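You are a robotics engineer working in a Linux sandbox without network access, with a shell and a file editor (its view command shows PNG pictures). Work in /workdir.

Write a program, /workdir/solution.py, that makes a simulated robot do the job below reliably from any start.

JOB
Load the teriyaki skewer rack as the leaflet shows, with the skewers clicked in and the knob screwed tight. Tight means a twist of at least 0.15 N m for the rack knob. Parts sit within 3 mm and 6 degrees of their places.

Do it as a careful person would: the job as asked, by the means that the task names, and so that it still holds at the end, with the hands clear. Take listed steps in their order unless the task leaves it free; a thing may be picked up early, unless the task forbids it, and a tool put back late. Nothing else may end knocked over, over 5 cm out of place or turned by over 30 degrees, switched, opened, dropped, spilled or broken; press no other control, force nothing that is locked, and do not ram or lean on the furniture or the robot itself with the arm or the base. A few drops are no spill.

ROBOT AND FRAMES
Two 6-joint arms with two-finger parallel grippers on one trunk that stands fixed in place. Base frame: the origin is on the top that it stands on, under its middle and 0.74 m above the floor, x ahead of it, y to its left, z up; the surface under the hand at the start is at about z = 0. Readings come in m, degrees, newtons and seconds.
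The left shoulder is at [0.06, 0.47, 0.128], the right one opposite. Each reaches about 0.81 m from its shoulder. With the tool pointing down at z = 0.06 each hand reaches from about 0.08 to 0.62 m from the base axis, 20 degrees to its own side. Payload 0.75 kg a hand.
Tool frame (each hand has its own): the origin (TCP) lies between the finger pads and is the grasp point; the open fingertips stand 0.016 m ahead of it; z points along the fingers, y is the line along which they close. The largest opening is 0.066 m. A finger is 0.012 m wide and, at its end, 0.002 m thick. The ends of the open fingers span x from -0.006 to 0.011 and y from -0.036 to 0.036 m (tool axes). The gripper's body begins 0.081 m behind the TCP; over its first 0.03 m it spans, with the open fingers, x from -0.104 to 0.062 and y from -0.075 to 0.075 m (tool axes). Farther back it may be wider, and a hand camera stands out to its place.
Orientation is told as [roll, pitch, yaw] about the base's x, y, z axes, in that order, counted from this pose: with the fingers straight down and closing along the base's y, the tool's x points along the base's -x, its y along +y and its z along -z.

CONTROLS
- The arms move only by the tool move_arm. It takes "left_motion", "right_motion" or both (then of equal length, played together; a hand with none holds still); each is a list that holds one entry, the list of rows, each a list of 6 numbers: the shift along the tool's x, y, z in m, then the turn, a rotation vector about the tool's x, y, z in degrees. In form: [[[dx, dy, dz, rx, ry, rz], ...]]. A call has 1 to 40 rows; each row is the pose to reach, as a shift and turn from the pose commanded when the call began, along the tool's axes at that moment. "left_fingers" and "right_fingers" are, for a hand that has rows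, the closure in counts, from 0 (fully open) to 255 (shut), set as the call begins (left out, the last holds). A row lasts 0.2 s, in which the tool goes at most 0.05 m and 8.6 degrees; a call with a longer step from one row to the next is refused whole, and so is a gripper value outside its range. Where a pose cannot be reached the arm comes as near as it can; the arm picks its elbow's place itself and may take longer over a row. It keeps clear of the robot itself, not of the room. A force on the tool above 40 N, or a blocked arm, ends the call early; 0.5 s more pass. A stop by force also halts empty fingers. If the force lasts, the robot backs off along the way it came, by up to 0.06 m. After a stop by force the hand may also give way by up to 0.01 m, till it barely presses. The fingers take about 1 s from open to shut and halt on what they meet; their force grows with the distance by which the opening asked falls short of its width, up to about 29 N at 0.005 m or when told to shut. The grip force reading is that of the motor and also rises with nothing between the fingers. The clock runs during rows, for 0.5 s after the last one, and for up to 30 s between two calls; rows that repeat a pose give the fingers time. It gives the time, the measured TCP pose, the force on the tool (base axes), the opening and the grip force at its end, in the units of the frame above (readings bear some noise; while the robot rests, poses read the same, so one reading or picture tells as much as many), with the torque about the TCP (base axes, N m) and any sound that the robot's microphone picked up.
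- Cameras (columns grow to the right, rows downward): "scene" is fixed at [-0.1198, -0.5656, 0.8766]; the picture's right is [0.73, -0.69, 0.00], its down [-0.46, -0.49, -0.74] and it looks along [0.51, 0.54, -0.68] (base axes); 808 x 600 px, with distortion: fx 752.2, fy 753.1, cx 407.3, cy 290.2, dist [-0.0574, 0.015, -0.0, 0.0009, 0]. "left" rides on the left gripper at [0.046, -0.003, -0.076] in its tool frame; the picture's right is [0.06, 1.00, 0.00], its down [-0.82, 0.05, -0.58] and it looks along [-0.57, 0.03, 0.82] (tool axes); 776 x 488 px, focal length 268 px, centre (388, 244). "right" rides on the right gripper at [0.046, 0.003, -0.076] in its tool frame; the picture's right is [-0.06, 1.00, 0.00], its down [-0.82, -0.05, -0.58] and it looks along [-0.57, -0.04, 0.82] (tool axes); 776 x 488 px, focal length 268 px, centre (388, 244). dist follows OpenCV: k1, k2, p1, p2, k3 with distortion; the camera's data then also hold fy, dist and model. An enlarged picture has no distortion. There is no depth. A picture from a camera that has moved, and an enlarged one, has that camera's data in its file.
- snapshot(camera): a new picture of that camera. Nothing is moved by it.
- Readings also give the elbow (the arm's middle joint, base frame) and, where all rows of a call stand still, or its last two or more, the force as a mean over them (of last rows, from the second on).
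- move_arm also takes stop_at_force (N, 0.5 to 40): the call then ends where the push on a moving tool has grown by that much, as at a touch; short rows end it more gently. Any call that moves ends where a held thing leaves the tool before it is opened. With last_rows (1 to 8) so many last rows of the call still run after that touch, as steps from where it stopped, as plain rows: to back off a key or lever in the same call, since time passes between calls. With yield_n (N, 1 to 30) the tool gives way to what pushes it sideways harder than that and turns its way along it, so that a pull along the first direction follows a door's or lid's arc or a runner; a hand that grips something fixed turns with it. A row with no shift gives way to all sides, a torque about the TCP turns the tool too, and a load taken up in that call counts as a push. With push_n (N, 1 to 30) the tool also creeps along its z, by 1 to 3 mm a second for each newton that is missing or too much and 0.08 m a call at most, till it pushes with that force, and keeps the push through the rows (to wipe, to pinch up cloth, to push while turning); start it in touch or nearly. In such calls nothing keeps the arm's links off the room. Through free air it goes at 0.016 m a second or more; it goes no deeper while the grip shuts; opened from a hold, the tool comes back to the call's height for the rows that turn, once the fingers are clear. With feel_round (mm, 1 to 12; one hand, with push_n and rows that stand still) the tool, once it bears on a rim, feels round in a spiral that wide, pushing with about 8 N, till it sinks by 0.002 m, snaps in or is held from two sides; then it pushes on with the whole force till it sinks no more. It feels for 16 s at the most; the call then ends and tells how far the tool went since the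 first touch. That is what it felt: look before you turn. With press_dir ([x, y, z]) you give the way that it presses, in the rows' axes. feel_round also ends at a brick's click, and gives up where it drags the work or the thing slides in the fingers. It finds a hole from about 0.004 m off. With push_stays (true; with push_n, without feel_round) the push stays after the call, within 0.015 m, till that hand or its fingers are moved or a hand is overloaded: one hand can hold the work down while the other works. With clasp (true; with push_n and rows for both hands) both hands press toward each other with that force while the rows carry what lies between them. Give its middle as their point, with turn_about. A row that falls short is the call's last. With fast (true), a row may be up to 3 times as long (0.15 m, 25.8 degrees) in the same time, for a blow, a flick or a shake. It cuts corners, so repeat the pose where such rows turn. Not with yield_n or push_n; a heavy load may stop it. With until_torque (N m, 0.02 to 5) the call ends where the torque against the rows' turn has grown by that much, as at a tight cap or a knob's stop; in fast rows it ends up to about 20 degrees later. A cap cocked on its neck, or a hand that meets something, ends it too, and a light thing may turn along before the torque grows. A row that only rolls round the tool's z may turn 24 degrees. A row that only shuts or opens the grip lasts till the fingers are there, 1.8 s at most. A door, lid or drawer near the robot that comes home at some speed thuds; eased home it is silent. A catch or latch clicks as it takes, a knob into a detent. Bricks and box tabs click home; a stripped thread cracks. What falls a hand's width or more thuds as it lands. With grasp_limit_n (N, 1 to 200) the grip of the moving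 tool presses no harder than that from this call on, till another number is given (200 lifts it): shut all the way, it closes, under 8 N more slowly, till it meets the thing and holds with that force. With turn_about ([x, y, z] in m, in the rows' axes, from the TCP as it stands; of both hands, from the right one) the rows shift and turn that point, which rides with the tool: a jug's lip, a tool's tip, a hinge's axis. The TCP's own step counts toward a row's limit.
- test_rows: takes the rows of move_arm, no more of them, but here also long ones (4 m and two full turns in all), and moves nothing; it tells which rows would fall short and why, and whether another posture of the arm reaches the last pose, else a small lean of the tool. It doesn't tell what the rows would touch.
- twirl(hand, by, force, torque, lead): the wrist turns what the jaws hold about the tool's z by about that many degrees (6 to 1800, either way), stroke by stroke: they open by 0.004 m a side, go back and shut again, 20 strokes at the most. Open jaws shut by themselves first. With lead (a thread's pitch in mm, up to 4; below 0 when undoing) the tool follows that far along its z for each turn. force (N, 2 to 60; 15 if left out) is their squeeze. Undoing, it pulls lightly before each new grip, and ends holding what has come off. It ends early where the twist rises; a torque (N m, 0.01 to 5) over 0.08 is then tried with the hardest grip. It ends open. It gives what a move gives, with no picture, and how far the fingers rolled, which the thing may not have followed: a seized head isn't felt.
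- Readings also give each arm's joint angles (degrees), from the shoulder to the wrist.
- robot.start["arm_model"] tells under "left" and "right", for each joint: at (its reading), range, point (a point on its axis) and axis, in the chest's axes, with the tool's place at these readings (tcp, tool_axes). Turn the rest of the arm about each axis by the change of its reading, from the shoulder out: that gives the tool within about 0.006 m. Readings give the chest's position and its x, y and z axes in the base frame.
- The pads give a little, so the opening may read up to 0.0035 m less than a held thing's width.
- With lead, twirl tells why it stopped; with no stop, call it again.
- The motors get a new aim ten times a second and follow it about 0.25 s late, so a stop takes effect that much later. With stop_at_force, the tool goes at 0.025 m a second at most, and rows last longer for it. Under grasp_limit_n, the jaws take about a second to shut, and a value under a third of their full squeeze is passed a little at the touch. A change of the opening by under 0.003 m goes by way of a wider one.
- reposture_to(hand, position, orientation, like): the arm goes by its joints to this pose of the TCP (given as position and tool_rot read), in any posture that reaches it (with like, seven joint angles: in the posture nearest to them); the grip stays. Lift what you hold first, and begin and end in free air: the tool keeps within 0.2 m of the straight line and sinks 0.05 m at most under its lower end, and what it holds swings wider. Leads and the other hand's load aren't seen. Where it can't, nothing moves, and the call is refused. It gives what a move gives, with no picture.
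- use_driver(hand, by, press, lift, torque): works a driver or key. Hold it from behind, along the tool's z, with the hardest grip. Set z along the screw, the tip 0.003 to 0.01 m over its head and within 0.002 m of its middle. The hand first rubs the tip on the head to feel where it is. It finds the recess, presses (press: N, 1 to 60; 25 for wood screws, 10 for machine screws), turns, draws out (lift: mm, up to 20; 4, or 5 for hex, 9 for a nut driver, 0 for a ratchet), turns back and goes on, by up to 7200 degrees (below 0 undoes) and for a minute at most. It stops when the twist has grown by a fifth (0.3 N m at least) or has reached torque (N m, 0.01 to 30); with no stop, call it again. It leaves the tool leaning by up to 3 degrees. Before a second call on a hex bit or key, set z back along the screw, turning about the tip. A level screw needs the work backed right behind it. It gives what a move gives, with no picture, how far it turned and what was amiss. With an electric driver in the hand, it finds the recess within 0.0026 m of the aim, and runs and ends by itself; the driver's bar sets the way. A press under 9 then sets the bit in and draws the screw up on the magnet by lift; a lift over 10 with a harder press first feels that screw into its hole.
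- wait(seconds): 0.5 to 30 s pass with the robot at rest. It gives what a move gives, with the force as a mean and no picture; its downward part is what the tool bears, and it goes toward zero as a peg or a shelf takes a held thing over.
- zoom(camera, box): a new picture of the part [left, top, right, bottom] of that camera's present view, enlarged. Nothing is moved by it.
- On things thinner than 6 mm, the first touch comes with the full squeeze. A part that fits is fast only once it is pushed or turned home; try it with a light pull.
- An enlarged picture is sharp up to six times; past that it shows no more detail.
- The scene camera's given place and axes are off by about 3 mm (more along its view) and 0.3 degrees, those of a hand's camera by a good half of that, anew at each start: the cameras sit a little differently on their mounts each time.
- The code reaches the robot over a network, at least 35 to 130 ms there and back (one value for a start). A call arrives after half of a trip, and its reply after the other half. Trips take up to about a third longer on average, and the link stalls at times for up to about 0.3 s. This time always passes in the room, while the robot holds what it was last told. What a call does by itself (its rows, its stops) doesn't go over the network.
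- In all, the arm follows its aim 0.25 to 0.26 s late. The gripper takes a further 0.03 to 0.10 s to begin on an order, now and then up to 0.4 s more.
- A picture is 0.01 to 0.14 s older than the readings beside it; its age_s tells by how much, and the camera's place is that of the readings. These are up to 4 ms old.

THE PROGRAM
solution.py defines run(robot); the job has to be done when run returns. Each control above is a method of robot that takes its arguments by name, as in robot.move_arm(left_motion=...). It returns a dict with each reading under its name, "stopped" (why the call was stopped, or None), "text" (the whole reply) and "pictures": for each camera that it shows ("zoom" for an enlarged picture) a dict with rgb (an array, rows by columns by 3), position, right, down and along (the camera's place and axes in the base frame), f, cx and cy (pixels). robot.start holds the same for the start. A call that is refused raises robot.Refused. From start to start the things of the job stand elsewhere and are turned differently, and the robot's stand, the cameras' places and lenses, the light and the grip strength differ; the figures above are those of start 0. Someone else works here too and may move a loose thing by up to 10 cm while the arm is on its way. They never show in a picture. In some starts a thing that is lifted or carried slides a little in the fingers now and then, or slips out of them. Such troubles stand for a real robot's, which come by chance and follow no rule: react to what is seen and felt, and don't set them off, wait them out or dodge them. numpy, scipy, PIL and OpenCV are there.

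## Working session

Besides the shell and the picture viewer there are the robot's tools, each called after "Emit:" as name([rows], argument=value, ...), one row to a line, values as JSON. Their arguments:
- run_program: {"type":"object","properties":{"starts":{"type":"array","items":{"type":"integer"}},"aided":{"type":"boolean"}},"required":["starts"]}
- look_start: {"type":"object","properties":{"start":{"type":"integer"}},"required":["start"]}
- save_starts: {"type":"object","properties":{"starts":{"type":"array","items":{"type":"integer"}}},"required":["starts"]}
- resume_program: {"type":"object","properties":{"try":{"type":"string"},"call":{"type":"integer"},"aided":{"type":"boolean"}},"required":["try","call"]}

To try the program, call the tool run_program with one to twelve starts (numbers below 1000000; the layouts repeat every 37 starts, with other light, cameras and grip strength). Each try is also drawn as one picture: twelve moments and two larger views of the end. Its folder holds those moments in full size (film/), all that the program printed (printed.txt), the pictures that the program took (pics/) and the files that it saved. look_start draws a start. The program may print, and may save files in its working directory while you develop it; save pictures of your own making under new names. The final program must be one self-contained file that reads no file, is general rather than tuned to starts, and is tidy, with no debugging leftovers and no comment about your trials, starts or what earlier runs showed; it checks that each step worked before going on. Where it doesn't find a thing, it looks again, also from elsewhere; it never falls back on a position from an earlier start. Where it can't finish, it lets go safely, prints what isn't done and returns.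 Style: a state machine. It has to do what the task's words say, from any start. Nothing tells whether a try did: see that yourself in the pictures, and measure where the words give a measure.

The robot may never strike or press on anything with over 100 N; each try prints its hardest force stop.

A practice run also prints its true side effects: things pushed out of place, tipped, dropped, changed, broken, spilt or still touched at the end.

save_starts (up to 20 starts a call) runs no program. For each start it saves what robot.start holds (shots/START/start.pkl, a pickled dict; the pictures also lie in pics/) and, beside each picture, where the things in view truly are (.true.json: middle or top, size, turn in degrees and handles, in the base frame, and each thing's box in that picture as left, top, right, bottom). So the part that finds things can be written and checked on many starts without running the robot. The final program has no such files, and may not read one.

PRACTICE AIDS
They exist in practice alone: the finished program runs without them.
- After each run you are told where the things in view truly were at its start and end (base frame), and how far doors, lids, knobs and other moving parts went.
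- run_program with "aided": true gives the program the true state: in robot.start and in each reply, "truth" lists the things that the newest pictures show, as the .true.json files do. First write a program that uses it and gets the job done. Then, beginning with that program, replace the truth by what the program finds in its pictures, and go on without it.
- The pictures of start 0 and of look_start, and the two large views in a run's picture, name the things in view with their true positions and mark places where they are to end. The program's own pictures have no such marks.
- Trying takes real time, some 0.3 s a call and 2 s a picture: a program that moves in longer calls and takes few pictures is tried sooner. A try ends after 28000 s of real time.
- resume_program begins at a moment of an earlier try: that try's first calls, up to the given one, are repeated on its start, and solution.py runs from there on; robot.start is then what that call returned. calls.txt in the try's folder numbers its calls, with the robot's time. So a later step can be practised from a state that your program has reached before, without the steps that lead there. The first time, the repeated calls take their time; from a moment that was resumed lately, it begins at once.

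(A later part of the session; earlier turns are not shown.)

View /workdir/pics/m1.png

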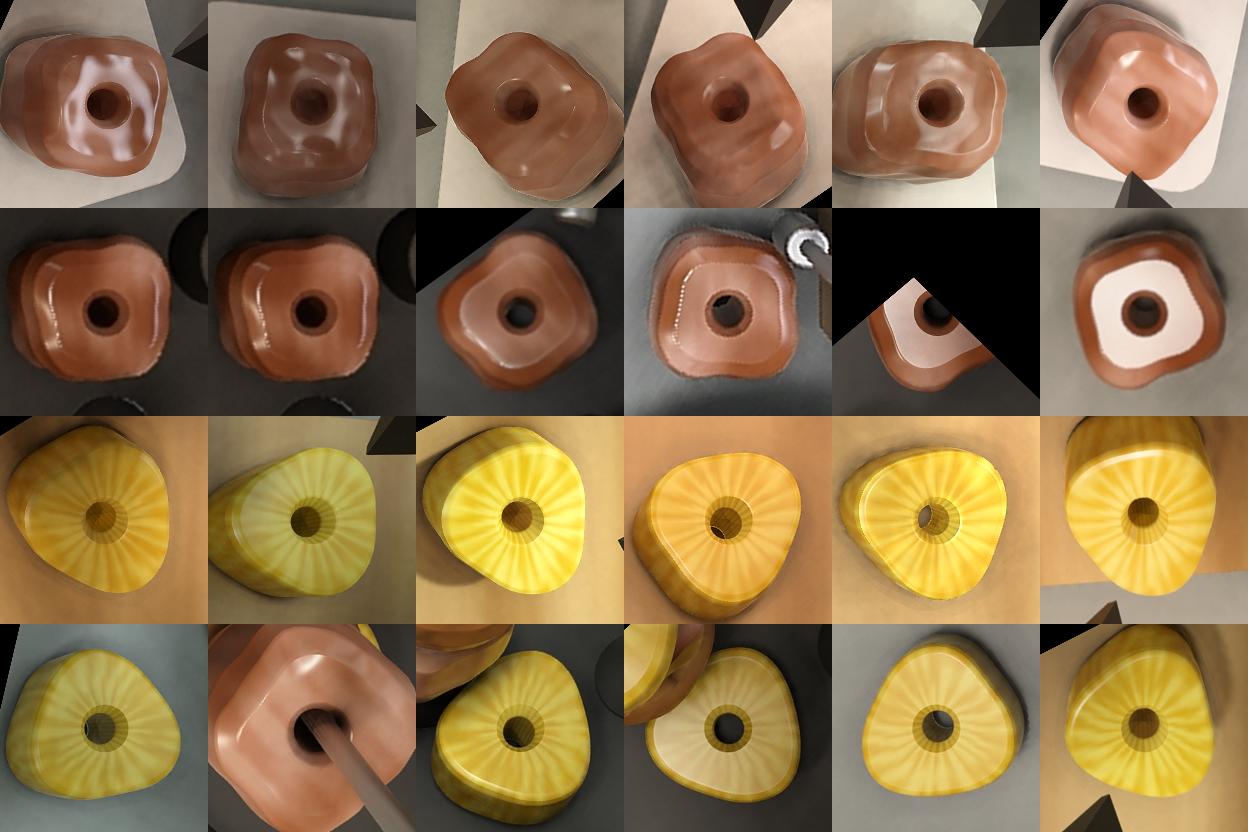

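```bash
cd /workdir; sed -n 1,510p solution.py
```

```text
"""Loads the teriyaki skewer rack: skewers, five layers of food, top spider, knob."""
import contextlib
import itertools
from typing import NamedTuple

import cv2
import numpy as np
from scipy import ndimage
from scipy.linalg import block_diag
from scipy.optimize import least_squares
from scipy.spatial.transform import Rotation

UP = np.array([0.0, 0.0, 1.0])
TOOL_DOWN = np.diag([-1.0, 1.0, -1.0])
FULL_GAP = 0.066
FINGERTIP_CORNERS = np.array([[-0.006, 0, 0.016], [0.011, 0, 0.016]])
TRAVEL_HEIGHT = 0.235


class Setback(Exception):
    """A step did not work out and has to be begun again."""


# ---------------------------------------------------------------- geometry

def turn(vector):
    return cv2.Rodrigues(np.asarray(vector, float))[0]


def turn_vector(matrix):
    return Rotation.from_matrix(matrix).as_rotvec()


def attitude(heading, tilt=0.0, spin=0.0, roll=0.0):
    """Tool axes: fingers down, leaning along the heading by tilt, across it by roll."""
    lean = Rotation.from_euler("ZXY", [heading, roll, -tilt], degrees=True).as_matrix()
    return lean @ turn(UP * np.radians(spin)) @ TOOL_DOWN


def unit(vector):
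    return vector / np.linalg.norm(vector, axis=-1, keepdims=True)


def toward(degrees):
    angle = np.radians(degrees)
    return np.stack([np.cos(angle), np.sin(angle), 0.0 * angle], axis=-1)


def bearing(vector):
    return np.degrees(np.arctan2(vector[1], vector[0]))


def heading_of(axes):
    return bearing(axes[:, 1]) - 90


def tilt_of(axes):
    return np.degrees(np.arctan2(-axes[2, 0], -axes[2, 2]))


def wrap(degrees, period=360.0):
    return (degrees + period / 2) % period - period / 2


def at_height(point, z):
    return np.array([point[0], point[1], z])


def apart(a, b):
    """Distance in plan."""
    return float(np.hypot(a[0] - b[0], a[1] - b[1]))


def off_segment(points, start, end):
    """Distance of points from a line segment."""
    span = end - start
    part = np.clip((points - start) @ span / (span @ span + 1e-12), 0, 1)
    return np.linalg.norm(points - start - np.outer(part, span), axis=1)


def camera_pose(picture):
    axes = np.array([picture["right"], picture["down"], picture["along"]]).T
    return np.array(picture["position"]), turn(turn_vector(axes))


class View:
    """A picture together with the pose of the camera that took it."""

    def __init__(self, picture, arm):
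        self.rgb, self.cast, self.joints = np.asarray(picture["rgb"]), arm.cast, arm.joints
        self.focal = picture["f"]
        self.centre = np.array([picture["cx"], picture["cy"]]) - 0.5
        self.size = np.array(self.rgb.shape[1::-1])
        self.place((arm.tcp, arm.axes), arm.mount(arm.errors))

    def place(self, tool, mount):
        self.tcp, self.tool_axes = tool
        self.eye = self.tcp + self.tool_axes @ mount[0]
        self.axes = self.tool_axes @ mount[1]

    def project(self, points):
        local = (np.asarray(points) - self.eye) @ self.axes
        return local[..., :2] / np.maximum(local[..., 2:], 1e-3) * self.focal + self.centre

    def holds(self, pixels):
        return ((pixels > 1) & (pixels < self.size - 2)).all(axis=-1)


# -------------------------------------------------------------------- arms

class Arm:
    """One arm, moved in true coordinates through its calibrated joint offsets."""

    STICTION = np.radians([0.28, 0.22, 0.5, 0.17, 0.1, 0.3])
    STICTION_BY_LOAD = np.array([0, 0.41, 0, 0, 0.3, 0])
    SOFTNESS = np.array([[0, 0, 0], [3.3, 1.7, 1.3], [0, 2.3, 0], [0, 0, 2.05], [0, 0, 2.05], [0, 0, 0]])
    SPAN = 0.592            # from the shoulder to the wrist, at the most
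    BENDS = (0.35, 2.08)    # of the wrist, between its lock and its end
    ROW_LIMITS = (0.048, 8.3)
    STIFFNESS = 2300.0      # N/m, downward, with the hand over the rack
    FINGER_BOXES = np.array([[[-min(14 - 0.31 * z, 28), 0, z - 6], [min(16 - 0.27 * z, 28), min(11 - 0.46 * z, 28), z]]
                             for z in range(16, -73, -6)]) / 1000
    BODY_BOXES = np.array([[[-34, 0, -110], [34, 77, -73]], [[0, 0, -95], [63, 12, -70]],
                           [[-116, 0, -200], [30, 30, -92]]]) / 1000

    def __init__(self, robot, side):
        self.robot, self.side = robot, side
        sign = 1.0 if side == "left" else -1.0
        self.shoulder = np.array([0.06, 0.47 * sign, 0.128])
        self.joint_signs = np.array([-sign, 1, 1, -sign, 1, -sign])
        self.errors = np.zeros(15)
        self.read(robot.start)
        eye, axes = camera_pose(robot.start["pictures"][side])
        self.told_mount = (eye - self.tcp) @ self.axes, self.axes.T @ axes
        self.nominal_mount = np.array([0.0464, -0.0028 * sign, -0.0761]), self.told_mount[1]
        self.bias = np.zeros(6)
        self.command = self.command_for(self.joints)
        self.cast = np.ones(3)

    def chain(self, joints):
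        """TCP, tool axes, and a point on each joint's axis with that axis."""
        links = ([0, 0, 0], [0.06, 0, 0.3], [0, 0, 0.3], [0, 0, 0], [0, 0, 0], [0, 0, 0.1997])
        point, frame, points, axes = self.shoulder, np.eye(3), [], []
        for angle, index, link in zip(joints, (2, 1, 1, 2, 1, 2), links):
            points.append(point)
            axes.append(frame[:, index])
            frame = frame @ turn(np.eye(3)[index] * angle)
            point = point + frame @ link
        return point, frame, np.array(points), np.array(axes)

    def solve(self, position, axes, seed):
        joints = np.array(seed)
        for _ in range(40):
            tcp, frame, points, hinges = self.chain(joints)
            miss = np.r_[position - tcp, turn_vector(axes @ frame.T)]
            if np.abs(miss).max() < 1e-6:
                break
            jacobian = np.r_[np.cross(hinges, tcp - points).T, hinges.T]
            step = np.linalg.solve(jacobian.T @ jacobian + 1e-5 * np.eye(6), jacobian.T @ miss)
            joints += step * min(1.0, 0.4 / np.abs(step).max())
        return joints

    def joint_error(self, joints, errors):
        """Zero offsets plus the bending of shoulder, elbow and wrist under the arm's weight."""
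        tcp, _, points, hinges = self.chain(joints)
        lever = np.einsum("ij,ij->i", hinges, np.cross((points[4] + tcp) / 2 - points, -UP))
        error = errors[:6].copy()
        error[[1, 2, 4]] += lever[[1, 2, 4]] * errors[12:15]
        return error

    def true_pose(self, joints, errors):
        return self.chain(joints + self.joint_error(joints, errors))[:2]

    def mount(self, errors):
        return self.nominal_mount[0] + errors[6:9], turn(errors[9:12]) @ self.nominal_mount[1]

    def joints_for(self, position, axes, seed):
        true = self.solve(position, axes, seed)
        return true - self.joint_error(true, self.errors)

    def read(self, reply):
        side = self.side
        axes = Rotation.from_euler("xyz", reply[side + "_tool_rot"], degrees=True).as_matrix() @ TOOL_DOWN
        coarse = np.radians(np.delete(reply[side + "_joint angles"], 2)) * self.joint_signs
        self.joints = self.solve(np.array(reply[side + "_position"]), axes, coarse)
        self.tcp, self.axes = self.true_pose(self.joints, self.errors)
        self.gap = reply[side + "_finger_gap"]
        self.force = np.array(reply.get(side + "_mean force", reply[side + "_wrist_force"]))
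        self.reply = reply

    def command_for(self, joints, lead=0.0):
        """The command that holds these joints up; a lead of +-1 also overcomes their friction."""
        tcp, _, points, hinges = self.chain(joints)
        levers = hinges @ np.cross(np.diff([points[1], points[2], points[4], tcp], axis=0), UP).T
        sag = np.radians((self.SOFTNESS * levers).sum(axis=1))
        return joints + sag + self.bias + lead * (self.STICTION + self.STICTION_BY_LOAD * np.abs(sag))

    def rows(self, commands):
        origin, frame = self.chain(self.command)[:2]
        return {self.side + "_motion": [[
            np.r_[(pose[0] - origin) @ frame, np.degrees(turn_vector(frame.T @ pose[1]))].tolist()
            for pose in map(self.chain, commands)]]}

    def play(self, commands, gap=None, **options):
        if gap is not None:
            options[self.side + "_fingers"] = int(round(255 * (1 - min(gap / FULL_GAP, 1))))
        leap = np.reshape(self.rows(commands[:1])[self.side + "_motion"], (2, 3))
        count = int((np.linalg.norm(leap, axis=1) / self.ROW_LIMITS).max()) + 2
        commands = [*np.linspace(self.command, commands[0], count)[1:], *commands[1:]]
        for first in range(0, len(commands), 40):
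            batch = commands[first:first + 40]
            self.read(self.robot.move_arm(**self.rows(batch), **options))
            self.command = batch[-1]
            lag = np.abs(self.command - self.command_for(self.joints)).max()
            if self.reply["stopped"] or ("out of reach" in self.reply["text"] and lag > 0.03):
                self.bias = np.zeros(6)
                self.command = self.joints if self.reply["stopped"] else self.command_for(self.joints)
                raise Setback(self.reply["stopped"] or "the arm fell short")

    def way(self, poses, step=0.03):
        """Joint values from here along straight lines through true poses."""
        way = [self.joints]
        for position, axes in poses:
            origin, frame = self.true_pose(way[-1], self.errors)
            swing = turn_vector(frame.T @ axes)
            count = int(max(np.linalg.norm(position - origin) / step, np.degrees(np.linalg.norm(swing)) / 6.5)) + 1
            for part in np.arange(1, count + 1) / count:
                way.append(self.joints_for(origin + part * (position - origin), frame @ turn(part * swing), way[-1]))
        return way

    def move(self, *poses, step=0.03, learn=0.3, **options):
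        """Goes through true poses and learns a share of the miss that is left at the end."""
        way = self.way(poses, step)
        lead, commands = np.zeros(6), [self.command_for(self.joints)] if len(way) > 3 else []
        for before, joints in zip(way, way[1:]):
            lead = np.clip(lead + 5 * (joints - before) / self.STICTION, -1, 1)
            commands.append(self.command_for(joints, lead))
        self.play(commands + commands[-1:], **options)
        self.bias = np.clip(self.bias + learn * np.clip(way[-1] - self.joints, -0.02, 0.02), -0.05, 0.05)

    def heading_to(self, place):
        return bearing(place - self.shoulder)

    def wrist_for(self, position, axes):
        """How far the wrist is from the shoulder in a pose, how far from its upright axis, and how much it bends."""
        wrist = position - 0.2 * axes[:, 2] - self.shoulder
        span = np.linalg.norm(wrist)
        slope = np.arcsin(wrist[2] / span) - np.arccos(min(span / 0.6 - 0.006 / span, 1))
        forearm = np.cos(slope) * toward(bearing(wrist)) + np.sin(slope) * UP
        return span, wrist @ toward(self.heading_to(position)), np.arccos(np.clip(forearm @ axes[:, 2], -1, 1))

    def reaches(self, position, axes):
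        span, radius, bend = self.wrist_for(position, axes)
        return span < self.SPAN and radius > 0.075 and self.BENDS[0] < bend < self.BENDS[1]

    def above(self, place, axes, height=TRAVEL_HEIGHT):
        """The pose at a height over a place, tilted outward and drawn in as far as the wrist and the reach demand."""
        position, outward = at_height(place, height), toward(self.heading_to(place))
        for _ in range(150):
            span, _, bend = self.wrist_for(position, axes)
            if bend >= self.BENDS[1]:
                axes = turn(0.03 * np.cross(outward, UP)) @ axes
            elif span >= self.SPAN:
                position = position - 0.004 * outward
            else:
                break
        return position, axes

    def route(self, place, axes, height=TRAVEL_HEIGHT):
        """Poses that rise clear of everything and go over a place, turning the wrist the way that is open."""
        start, end = self.above(self.tcp, self.axes), self.above(place, axes, height)
        poses = [start] if self.tcp[2] < TRAVEL_HEIGHT - 0.008 else []
        spins = [wrap(heading_of(frame) - self.heading_to(position)) for position, frame in (start, end)]
        leans = [turn(-UP * np.radians(heading_of(frame))) @ frame for _, frame in (start, end)]
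        for part in np.linspace(0, 1, int(np.ptp(spins) / 40) + 2)[1:-1]:
            position = start[0] + part * (end[0] - start[0])
            heading = self.heading_to(position) + np.interp(part, (0, 1), spins)
            lean = leans[0] @ turn(part * turn_vector(leans[0].T @ leans[1]))
            poses.append(self.above(position, turn(UP * np.radians(heading)) @ lean, position[2]))
        return poses + [end]

    def descent(self, position, axes):
        """The route to a pose, which it comes down on from straight above."""
        return self.route(position, axes) + [(position + 0.06 * UP, axes), (position, axes)]

    def travel(self, place, axes, height=TRAVEL_HEIGHT, **options):
        self.move(*self.route(place, axes, height), **options)

    def watch(self, place, ahead=0.0, aside=0.0, height=TRAVEL_HEIGHT):
        """Points the open hand at a place from over it, or from as near as the reach allows."""
        heading = self.heading_to(place)
        for ahead in ahead + np.array(sorted(np.arange(-0.4, 0.2, 0.005), key=abs)):
            position = at_height(place + ahead * toward(heading) + aside * toward(heading + 90), height)
            tilt, roll = -np.degrees(np.arctan2([ahead, aside], height - place[2] + 0.04))
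            if self.reaches(position, attitude(heading, tilt, roll=roll)):
                break
        self.travel(position, attitude(heading, tilt, roll=roll), height, gap=FULL_GAP)

    def has_room(self, position, axes, gap, balls, margin=0.003):
        """Whether the hand is clear of balls given as rows of x, y, z, radius."""
        local = (balls[:, :3] - position) @ axes
        local[:, 1] = np.abs(local[:, 1])
        boxes = np.r_[self.FINGER_BOXES + [0, gap / 2, 0], self.BODY_BOXES]
        outside = np.maximum(boxes[:, 0, None] - local, local - boxes[:, 1, None]).clip(0)
        return (np.linalg.norm(outside, axis=-1) - balls[:, 3]).min() > margin

    def least_height(self, axes):
        """How low the TCP can go before the gripper's body comes near to the table or a plate."""
        return 0.016 - (self.BODY_BOXES * axes[2]).min(axis=1).sum(axis=1).min()

    def can_take(self, poses, gap, balls):
        """Whether the arm can go through the poses, clear of the balls, of the wrist's lock and of the robot."""
        if not all(self.reaches(*pose) and self.has_room(*pose, gap, balls) for pose in poses[::-1]):
            return False
        position, axes = poses[-1]
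        way = self.way(poses + [(position - 0.006 * UP - 0.006 * toward(self.heading_to(position)), axes)])
        for joints in way[len(self.way(poses[:1])):-1]:
            points = self.chain(joints)[2]
            if (not 0.25 < joints[4] < 2.16 or np.abs(joints[[3, 5]]).max() > 2.95
                    or (off_segment(balls[:, :3], points[2], points[4]) - balls[:, 3]).min() < 0.045
                    or not self.has_room(*self.true_pose(joints, self.errors), gap, balls, 0.001)):
                return False
        commands = [self.command_for(joints) for joints in way[::-1 - len(way) // 41][::-1]]
        return self.side + " hand would fall short" not in self.robot.test_rows(**self.rows(commands))

    def come_down(self, position, axes, tolerance=0.0012):
        """Arrives from above in short steps, so that friction drags the same way all along."""
        for _ in range(4):
            for rise in (0.012, 0.006, 0.002):
                self.move((position + rise * UP, axes), step=0.012, learn=0.5)
                if self.force[2] > 15:
                    raise Setback("the hand has met something")
            for _ in range(3):
                if self.tcp[2] > position[2] + 0.0007:
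                    self.move((position, axes), learn=0.4)
            if apart(self.tcp, position) < tolerance and abs(self.tcp[2] - position[2]) < 0.0015:
                return

    def lower(self, position, axes, push=11.0):
        """Sinks toward a pose in short steps; ends early, and says so, if the tool bears or something snaps in."""
        for z in np.linspace(self.tcp[2], position[2], int(abs(self.tcp[2] - position[2]) / 0.0022) + 2)[1:]:
            self.move((at_height(position, z), axes), learn=0)
            if max(self.force[2], self.STIFFNESS * (self.tcp[2] - z)) > push or self.heard_snap():
                return True
        return False

    def heard_snap(self):
        return "snap" in self.reply["text"]

    def probe(self, entry, axes, depth, spacing, tries):
        """Lets the held part down at an entry, then ever farther round it, until it goes in by the depth."""
        for count in range(tries):
            place = entry + spacing * np.sqrt(count) * toward(137.5 * count)
            self.come_down(place + 0.005 * UP, axes, tolerance=0.0009)
            self.lower(place - (depth + 0.007) * UP, axes)
            if self.tcp[2] < entry[2] - depth or self.heard_snap():
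                return True
        return False

    def grip(self, gap, **options):
        """Sets the fingers and waits until they have come to rest."""
        with contextlib.suppress(Setback):
            self.play([self.command_for(self.joints)], gap, **options)
        for _ in range(4):
            before = self.gap
            self.read(self.robot.wait(seconds=0.5))
            if abs(self.gap - before) < 0.0005:
                return

    def view_of(self, picture):
        """Places a picture by the pose that comes with it, since the arm creeps after a move."""
        eye, axes = camera_pose(picture)
        axes = axes @ self.told_mount[1].T
        self.joints = self.solve(eye - axes @ self.told_mount[0], axes, self.joints)
        self.tcp, self.axes = self.true_pose(self.joints, self.errors)
        return View(picture, self)

    def look(self):
        return self.view_of(self.robot.snapshot(camera=self.side)["pictures"][self.side])

    def look_closely(self, points, margin):
        """An enlarged picture that holds the points with a margin (m) around them."""
        whole = View(self.robot.start["pictures"][self.side], self)
        offsets = margin * np.r_[np.eye(3), -np.eye(3)] @ whole.axes.T
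        pixels = whole.project(np.reshape(points, (-1, 1, 3)) + offsets).reshape(-1, 2)
        low, high = pixels.min(axis=0), pixels.max(axis=0)
        half = whole.size / 2 * np.clip(((high - low) / whole.size).max(), 1 / 6, 1.0)
        middle = np.clip((low + high) / 2, half, whole.size - half)
        box = [int(round(edge)) for edge in np.r_[middle - half, middle + half]]
        return self.view_of(self.robot.zoom(camera=self.side, box=box)["pictures"]["zoom"])


# ------------------------------------------------------------- calibration

def find_features(view):
    """SIFT features of the picture's stereographic map, which turning the camera leaves alike."""
    scale, half = 2.4 * view.focal, np.array([345, 260])

    def flat(mapped):
        radial = (mapped - half) / scale
        return 2 * radial / (1 - (radial ** 2).sum(axis=-1, keepdims=True))

    grid = np.dstack(np.meshgrid(np.arange(2 * half[0]), np.arange(2 * half[1])))
    source = (flat(grid) * view.focal + view.centre).astype(np.float32)
    grey = cv2.remap(cv2.cvtColor(view.rgb, cv2.COLOR_RGB2GRAY), source, None, cv2.INTER_CUBIC)
    inside = ((source > 8) & (source < view.size - 8)).all(axis=-1).astype(np.uint8)
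    sift = cv2.SIFT_create(1500, contrastThreshold=0.015, enable_precise_upscale=True)
    keys, descriptors = sift.detectAndCompute(grey, inside)
    return flat(np.array([key.pt for key in keys]).reshape(-1, 2)), descriptors


def find_tracks(views):
    """Features seen in three views or more, each as a list of (view index, image direction)."""
    features = [find_features(view) for view in views]
    parent = {}

    def root(node):
        while parent.setdefault(node, node) != node:
            node = parent[node]
        return node

    for i, j in itertools.combinations(range(len(views)), 2):
        (here, first), (there, second) = features[i], features[j]
        if min(len(here), len(there)) < 20:
            continue
        pairs = np.array([(best.queryIdx, best.trainIdx) for best, other in cv2.BFMatcher().knnMatch(first, second, k=2)
                          if best.distance < 0.75 * other.distance
                          and np.abs(here[best.queryIdx] - there[best.trainIdx]).max() > 0.01])
        if len(pairs) < 20:
            continue
        fits = cv2.findEssentialMat(here[pairs[:, 0]], there[pairs[:, 1]], np.eye(3),
                                    cv2.USAC_ACCURATE, 0.999, 1 / views[i].focal)[1]
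        if fits is not None and fits.sum() >= 15:
            for a, b in pairs[fits[:, 0] > 0]:
                parent[root((i, a))] = root((j, b))
    groups = {}
    for node in list(parent):
        groups.setdefault(root(node), []).append(node)
    return [[(i, features[i][0][k]) for i, k in group] for group in groups.values()
            if len({i for i, _ in group}) == len(group) >= 3]


def meet(eyes, rays):
    """The point nearest to all the rays, and how firmly they fix it."""
    across = np.eye(3) - np.einsum("ki,kj->kij", rays, rays)
    total = across.sum(axis=0) + 1e-9 * np.eye(3)
    return np.linalg.solve(total, np.einsum("kij,kj->i", across, eyes)), np.linalg.eigvalsh(total)[0]


def calibrate(arm, views):
    """Bundle adjustment of the arm's errors; returns a point for each sighting that agrees with the result."""
    points, sightings = [], []
    for track in find_tracks(views):
        eyes = np.array([views[i].eye for i, _ in track])
        rays = np.array([unit(views[i].axes @ np.r_[seen, 1.0]) for i, seen in track])
        point, firmness = meet(eyes, rays)
        if firmness > 0.01 and ((point - eyes) * rays).sum(axis=1).min() > 0.08:
            sightings += [(i, len(points), seen) for i, seen in track]
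            points.append(point)
    if len(points) < 30:
        return []
    points = np.array(points)
    view_of, point_of, seen = (np.array(column) for column in zip(*sightings))
    count, size = len(views), len(arm.errors)
    spread = np.r_[0.001, 0.008, 0.008, 0.06, 0.03, 0.06, [0.002] * 3, [0.005] * 3, 0.01, 0.01, 0.02,
                   np.tile([0.00015] * 3 + [0.0007] * 3, count)]
    state = np.r_[arm.errors, np.zeros(6 * count)]

    def cameras(values):
        for view, slack in zip(views, values[size:].reshape(-1, 6)):
            tcp, axes = arm.true_pose(view.joints, values)
            view.place((tcp + slack[:3], turn(slack[3:]) @ axes), arm.mount(values))
        return np.array([view.eye for view in views]), np.array([view.axes for view in views])

    def gather(index, values, length):
        total = np.zeros((length,) + values.shape[1:])
        np.add.at(total, index, values)
        return total

    for step in range(20):
        eyes, axes = cameras(state)
        if step % 10 == 0:
            nudged = [cameras(state + 1e-5 * nudge) for nudge in np.eye(len(state))]
            by_state = np.array([np.c_[e - eyes, turn_vector(a @ axes.transpose(0, 2, 1))].ravel()
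                                 for e, a in nudged]).T / 1e-5
        offset = points[point_of] - eyes[view_of]
        local = np.einsum("kij,ki->kj", axes[view_of], offset)
        miss = (local[:, :2] / local[:, 2:] - seen) * views[0].focal
        by_local = np.concatenate([np.tile(np.eye(2), (len(local), 1, 1)), -local[:, :2, None] / local[:, 2:, None]], 2)
        by_point = views[0].focal / local[:, 2:, None] * by_local @ axes[view_of].transpose(0, 2, 1)
        by_camera = np.concatenate([-by_point, np.cross(by_point, offset[:, None])], axis=2)
        weight = (10 / (1 + (miss ** 2).sum(axis=1) / max(0.5, 10 * 0.7 ** step) ** 2))[:, None, None]
        point_t, camera_t = weight * by_point.transpose(0, 2, 1), weight * by_camera.transpose(0, 2, 1)
        inverse = np.linalg.inv(gather(point_of, point_t @ by_point, len(points)) + 100 * np.eye(3))
        point_slope = gather(point_of, point_t @ miss[..., None], len(points))
        mixed = np.zeros((len(points), count, 6, 3))
        mixed[point_of, view_of] = camera_t @ by_point
        mixed = mixed.reshape(len(points), -1, 3)
        reduced = (block_diag(*gather(view_of, camera_t @ by_camera, count))
                   - np.tensordot(mixed @ inverse, mixed, ([0, 2], [0, 2])))
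        slope = (gather(view_of, camera_t @ miss[..., None], count).ravel()
                 - (mixed @ inverse @ point_slope).sum(axis=0).ravel())
        change = -np.linalg.solve(by_state.T @ reduced @ by_state + np.diag(spread ** -2),
                                  by_state.T @ slope + state / spread ** 2)
        points -= (inverse @ (point_slope + (by_state @ change @ mixed)[..., None]))[..., 0]
        state += change
    cameras(state)
    arm.errors = state[:size]
    arm.read(arm.reply)
    return points[point_of[np.linalg.norm(miss, axis=1) < 0.8]]
```

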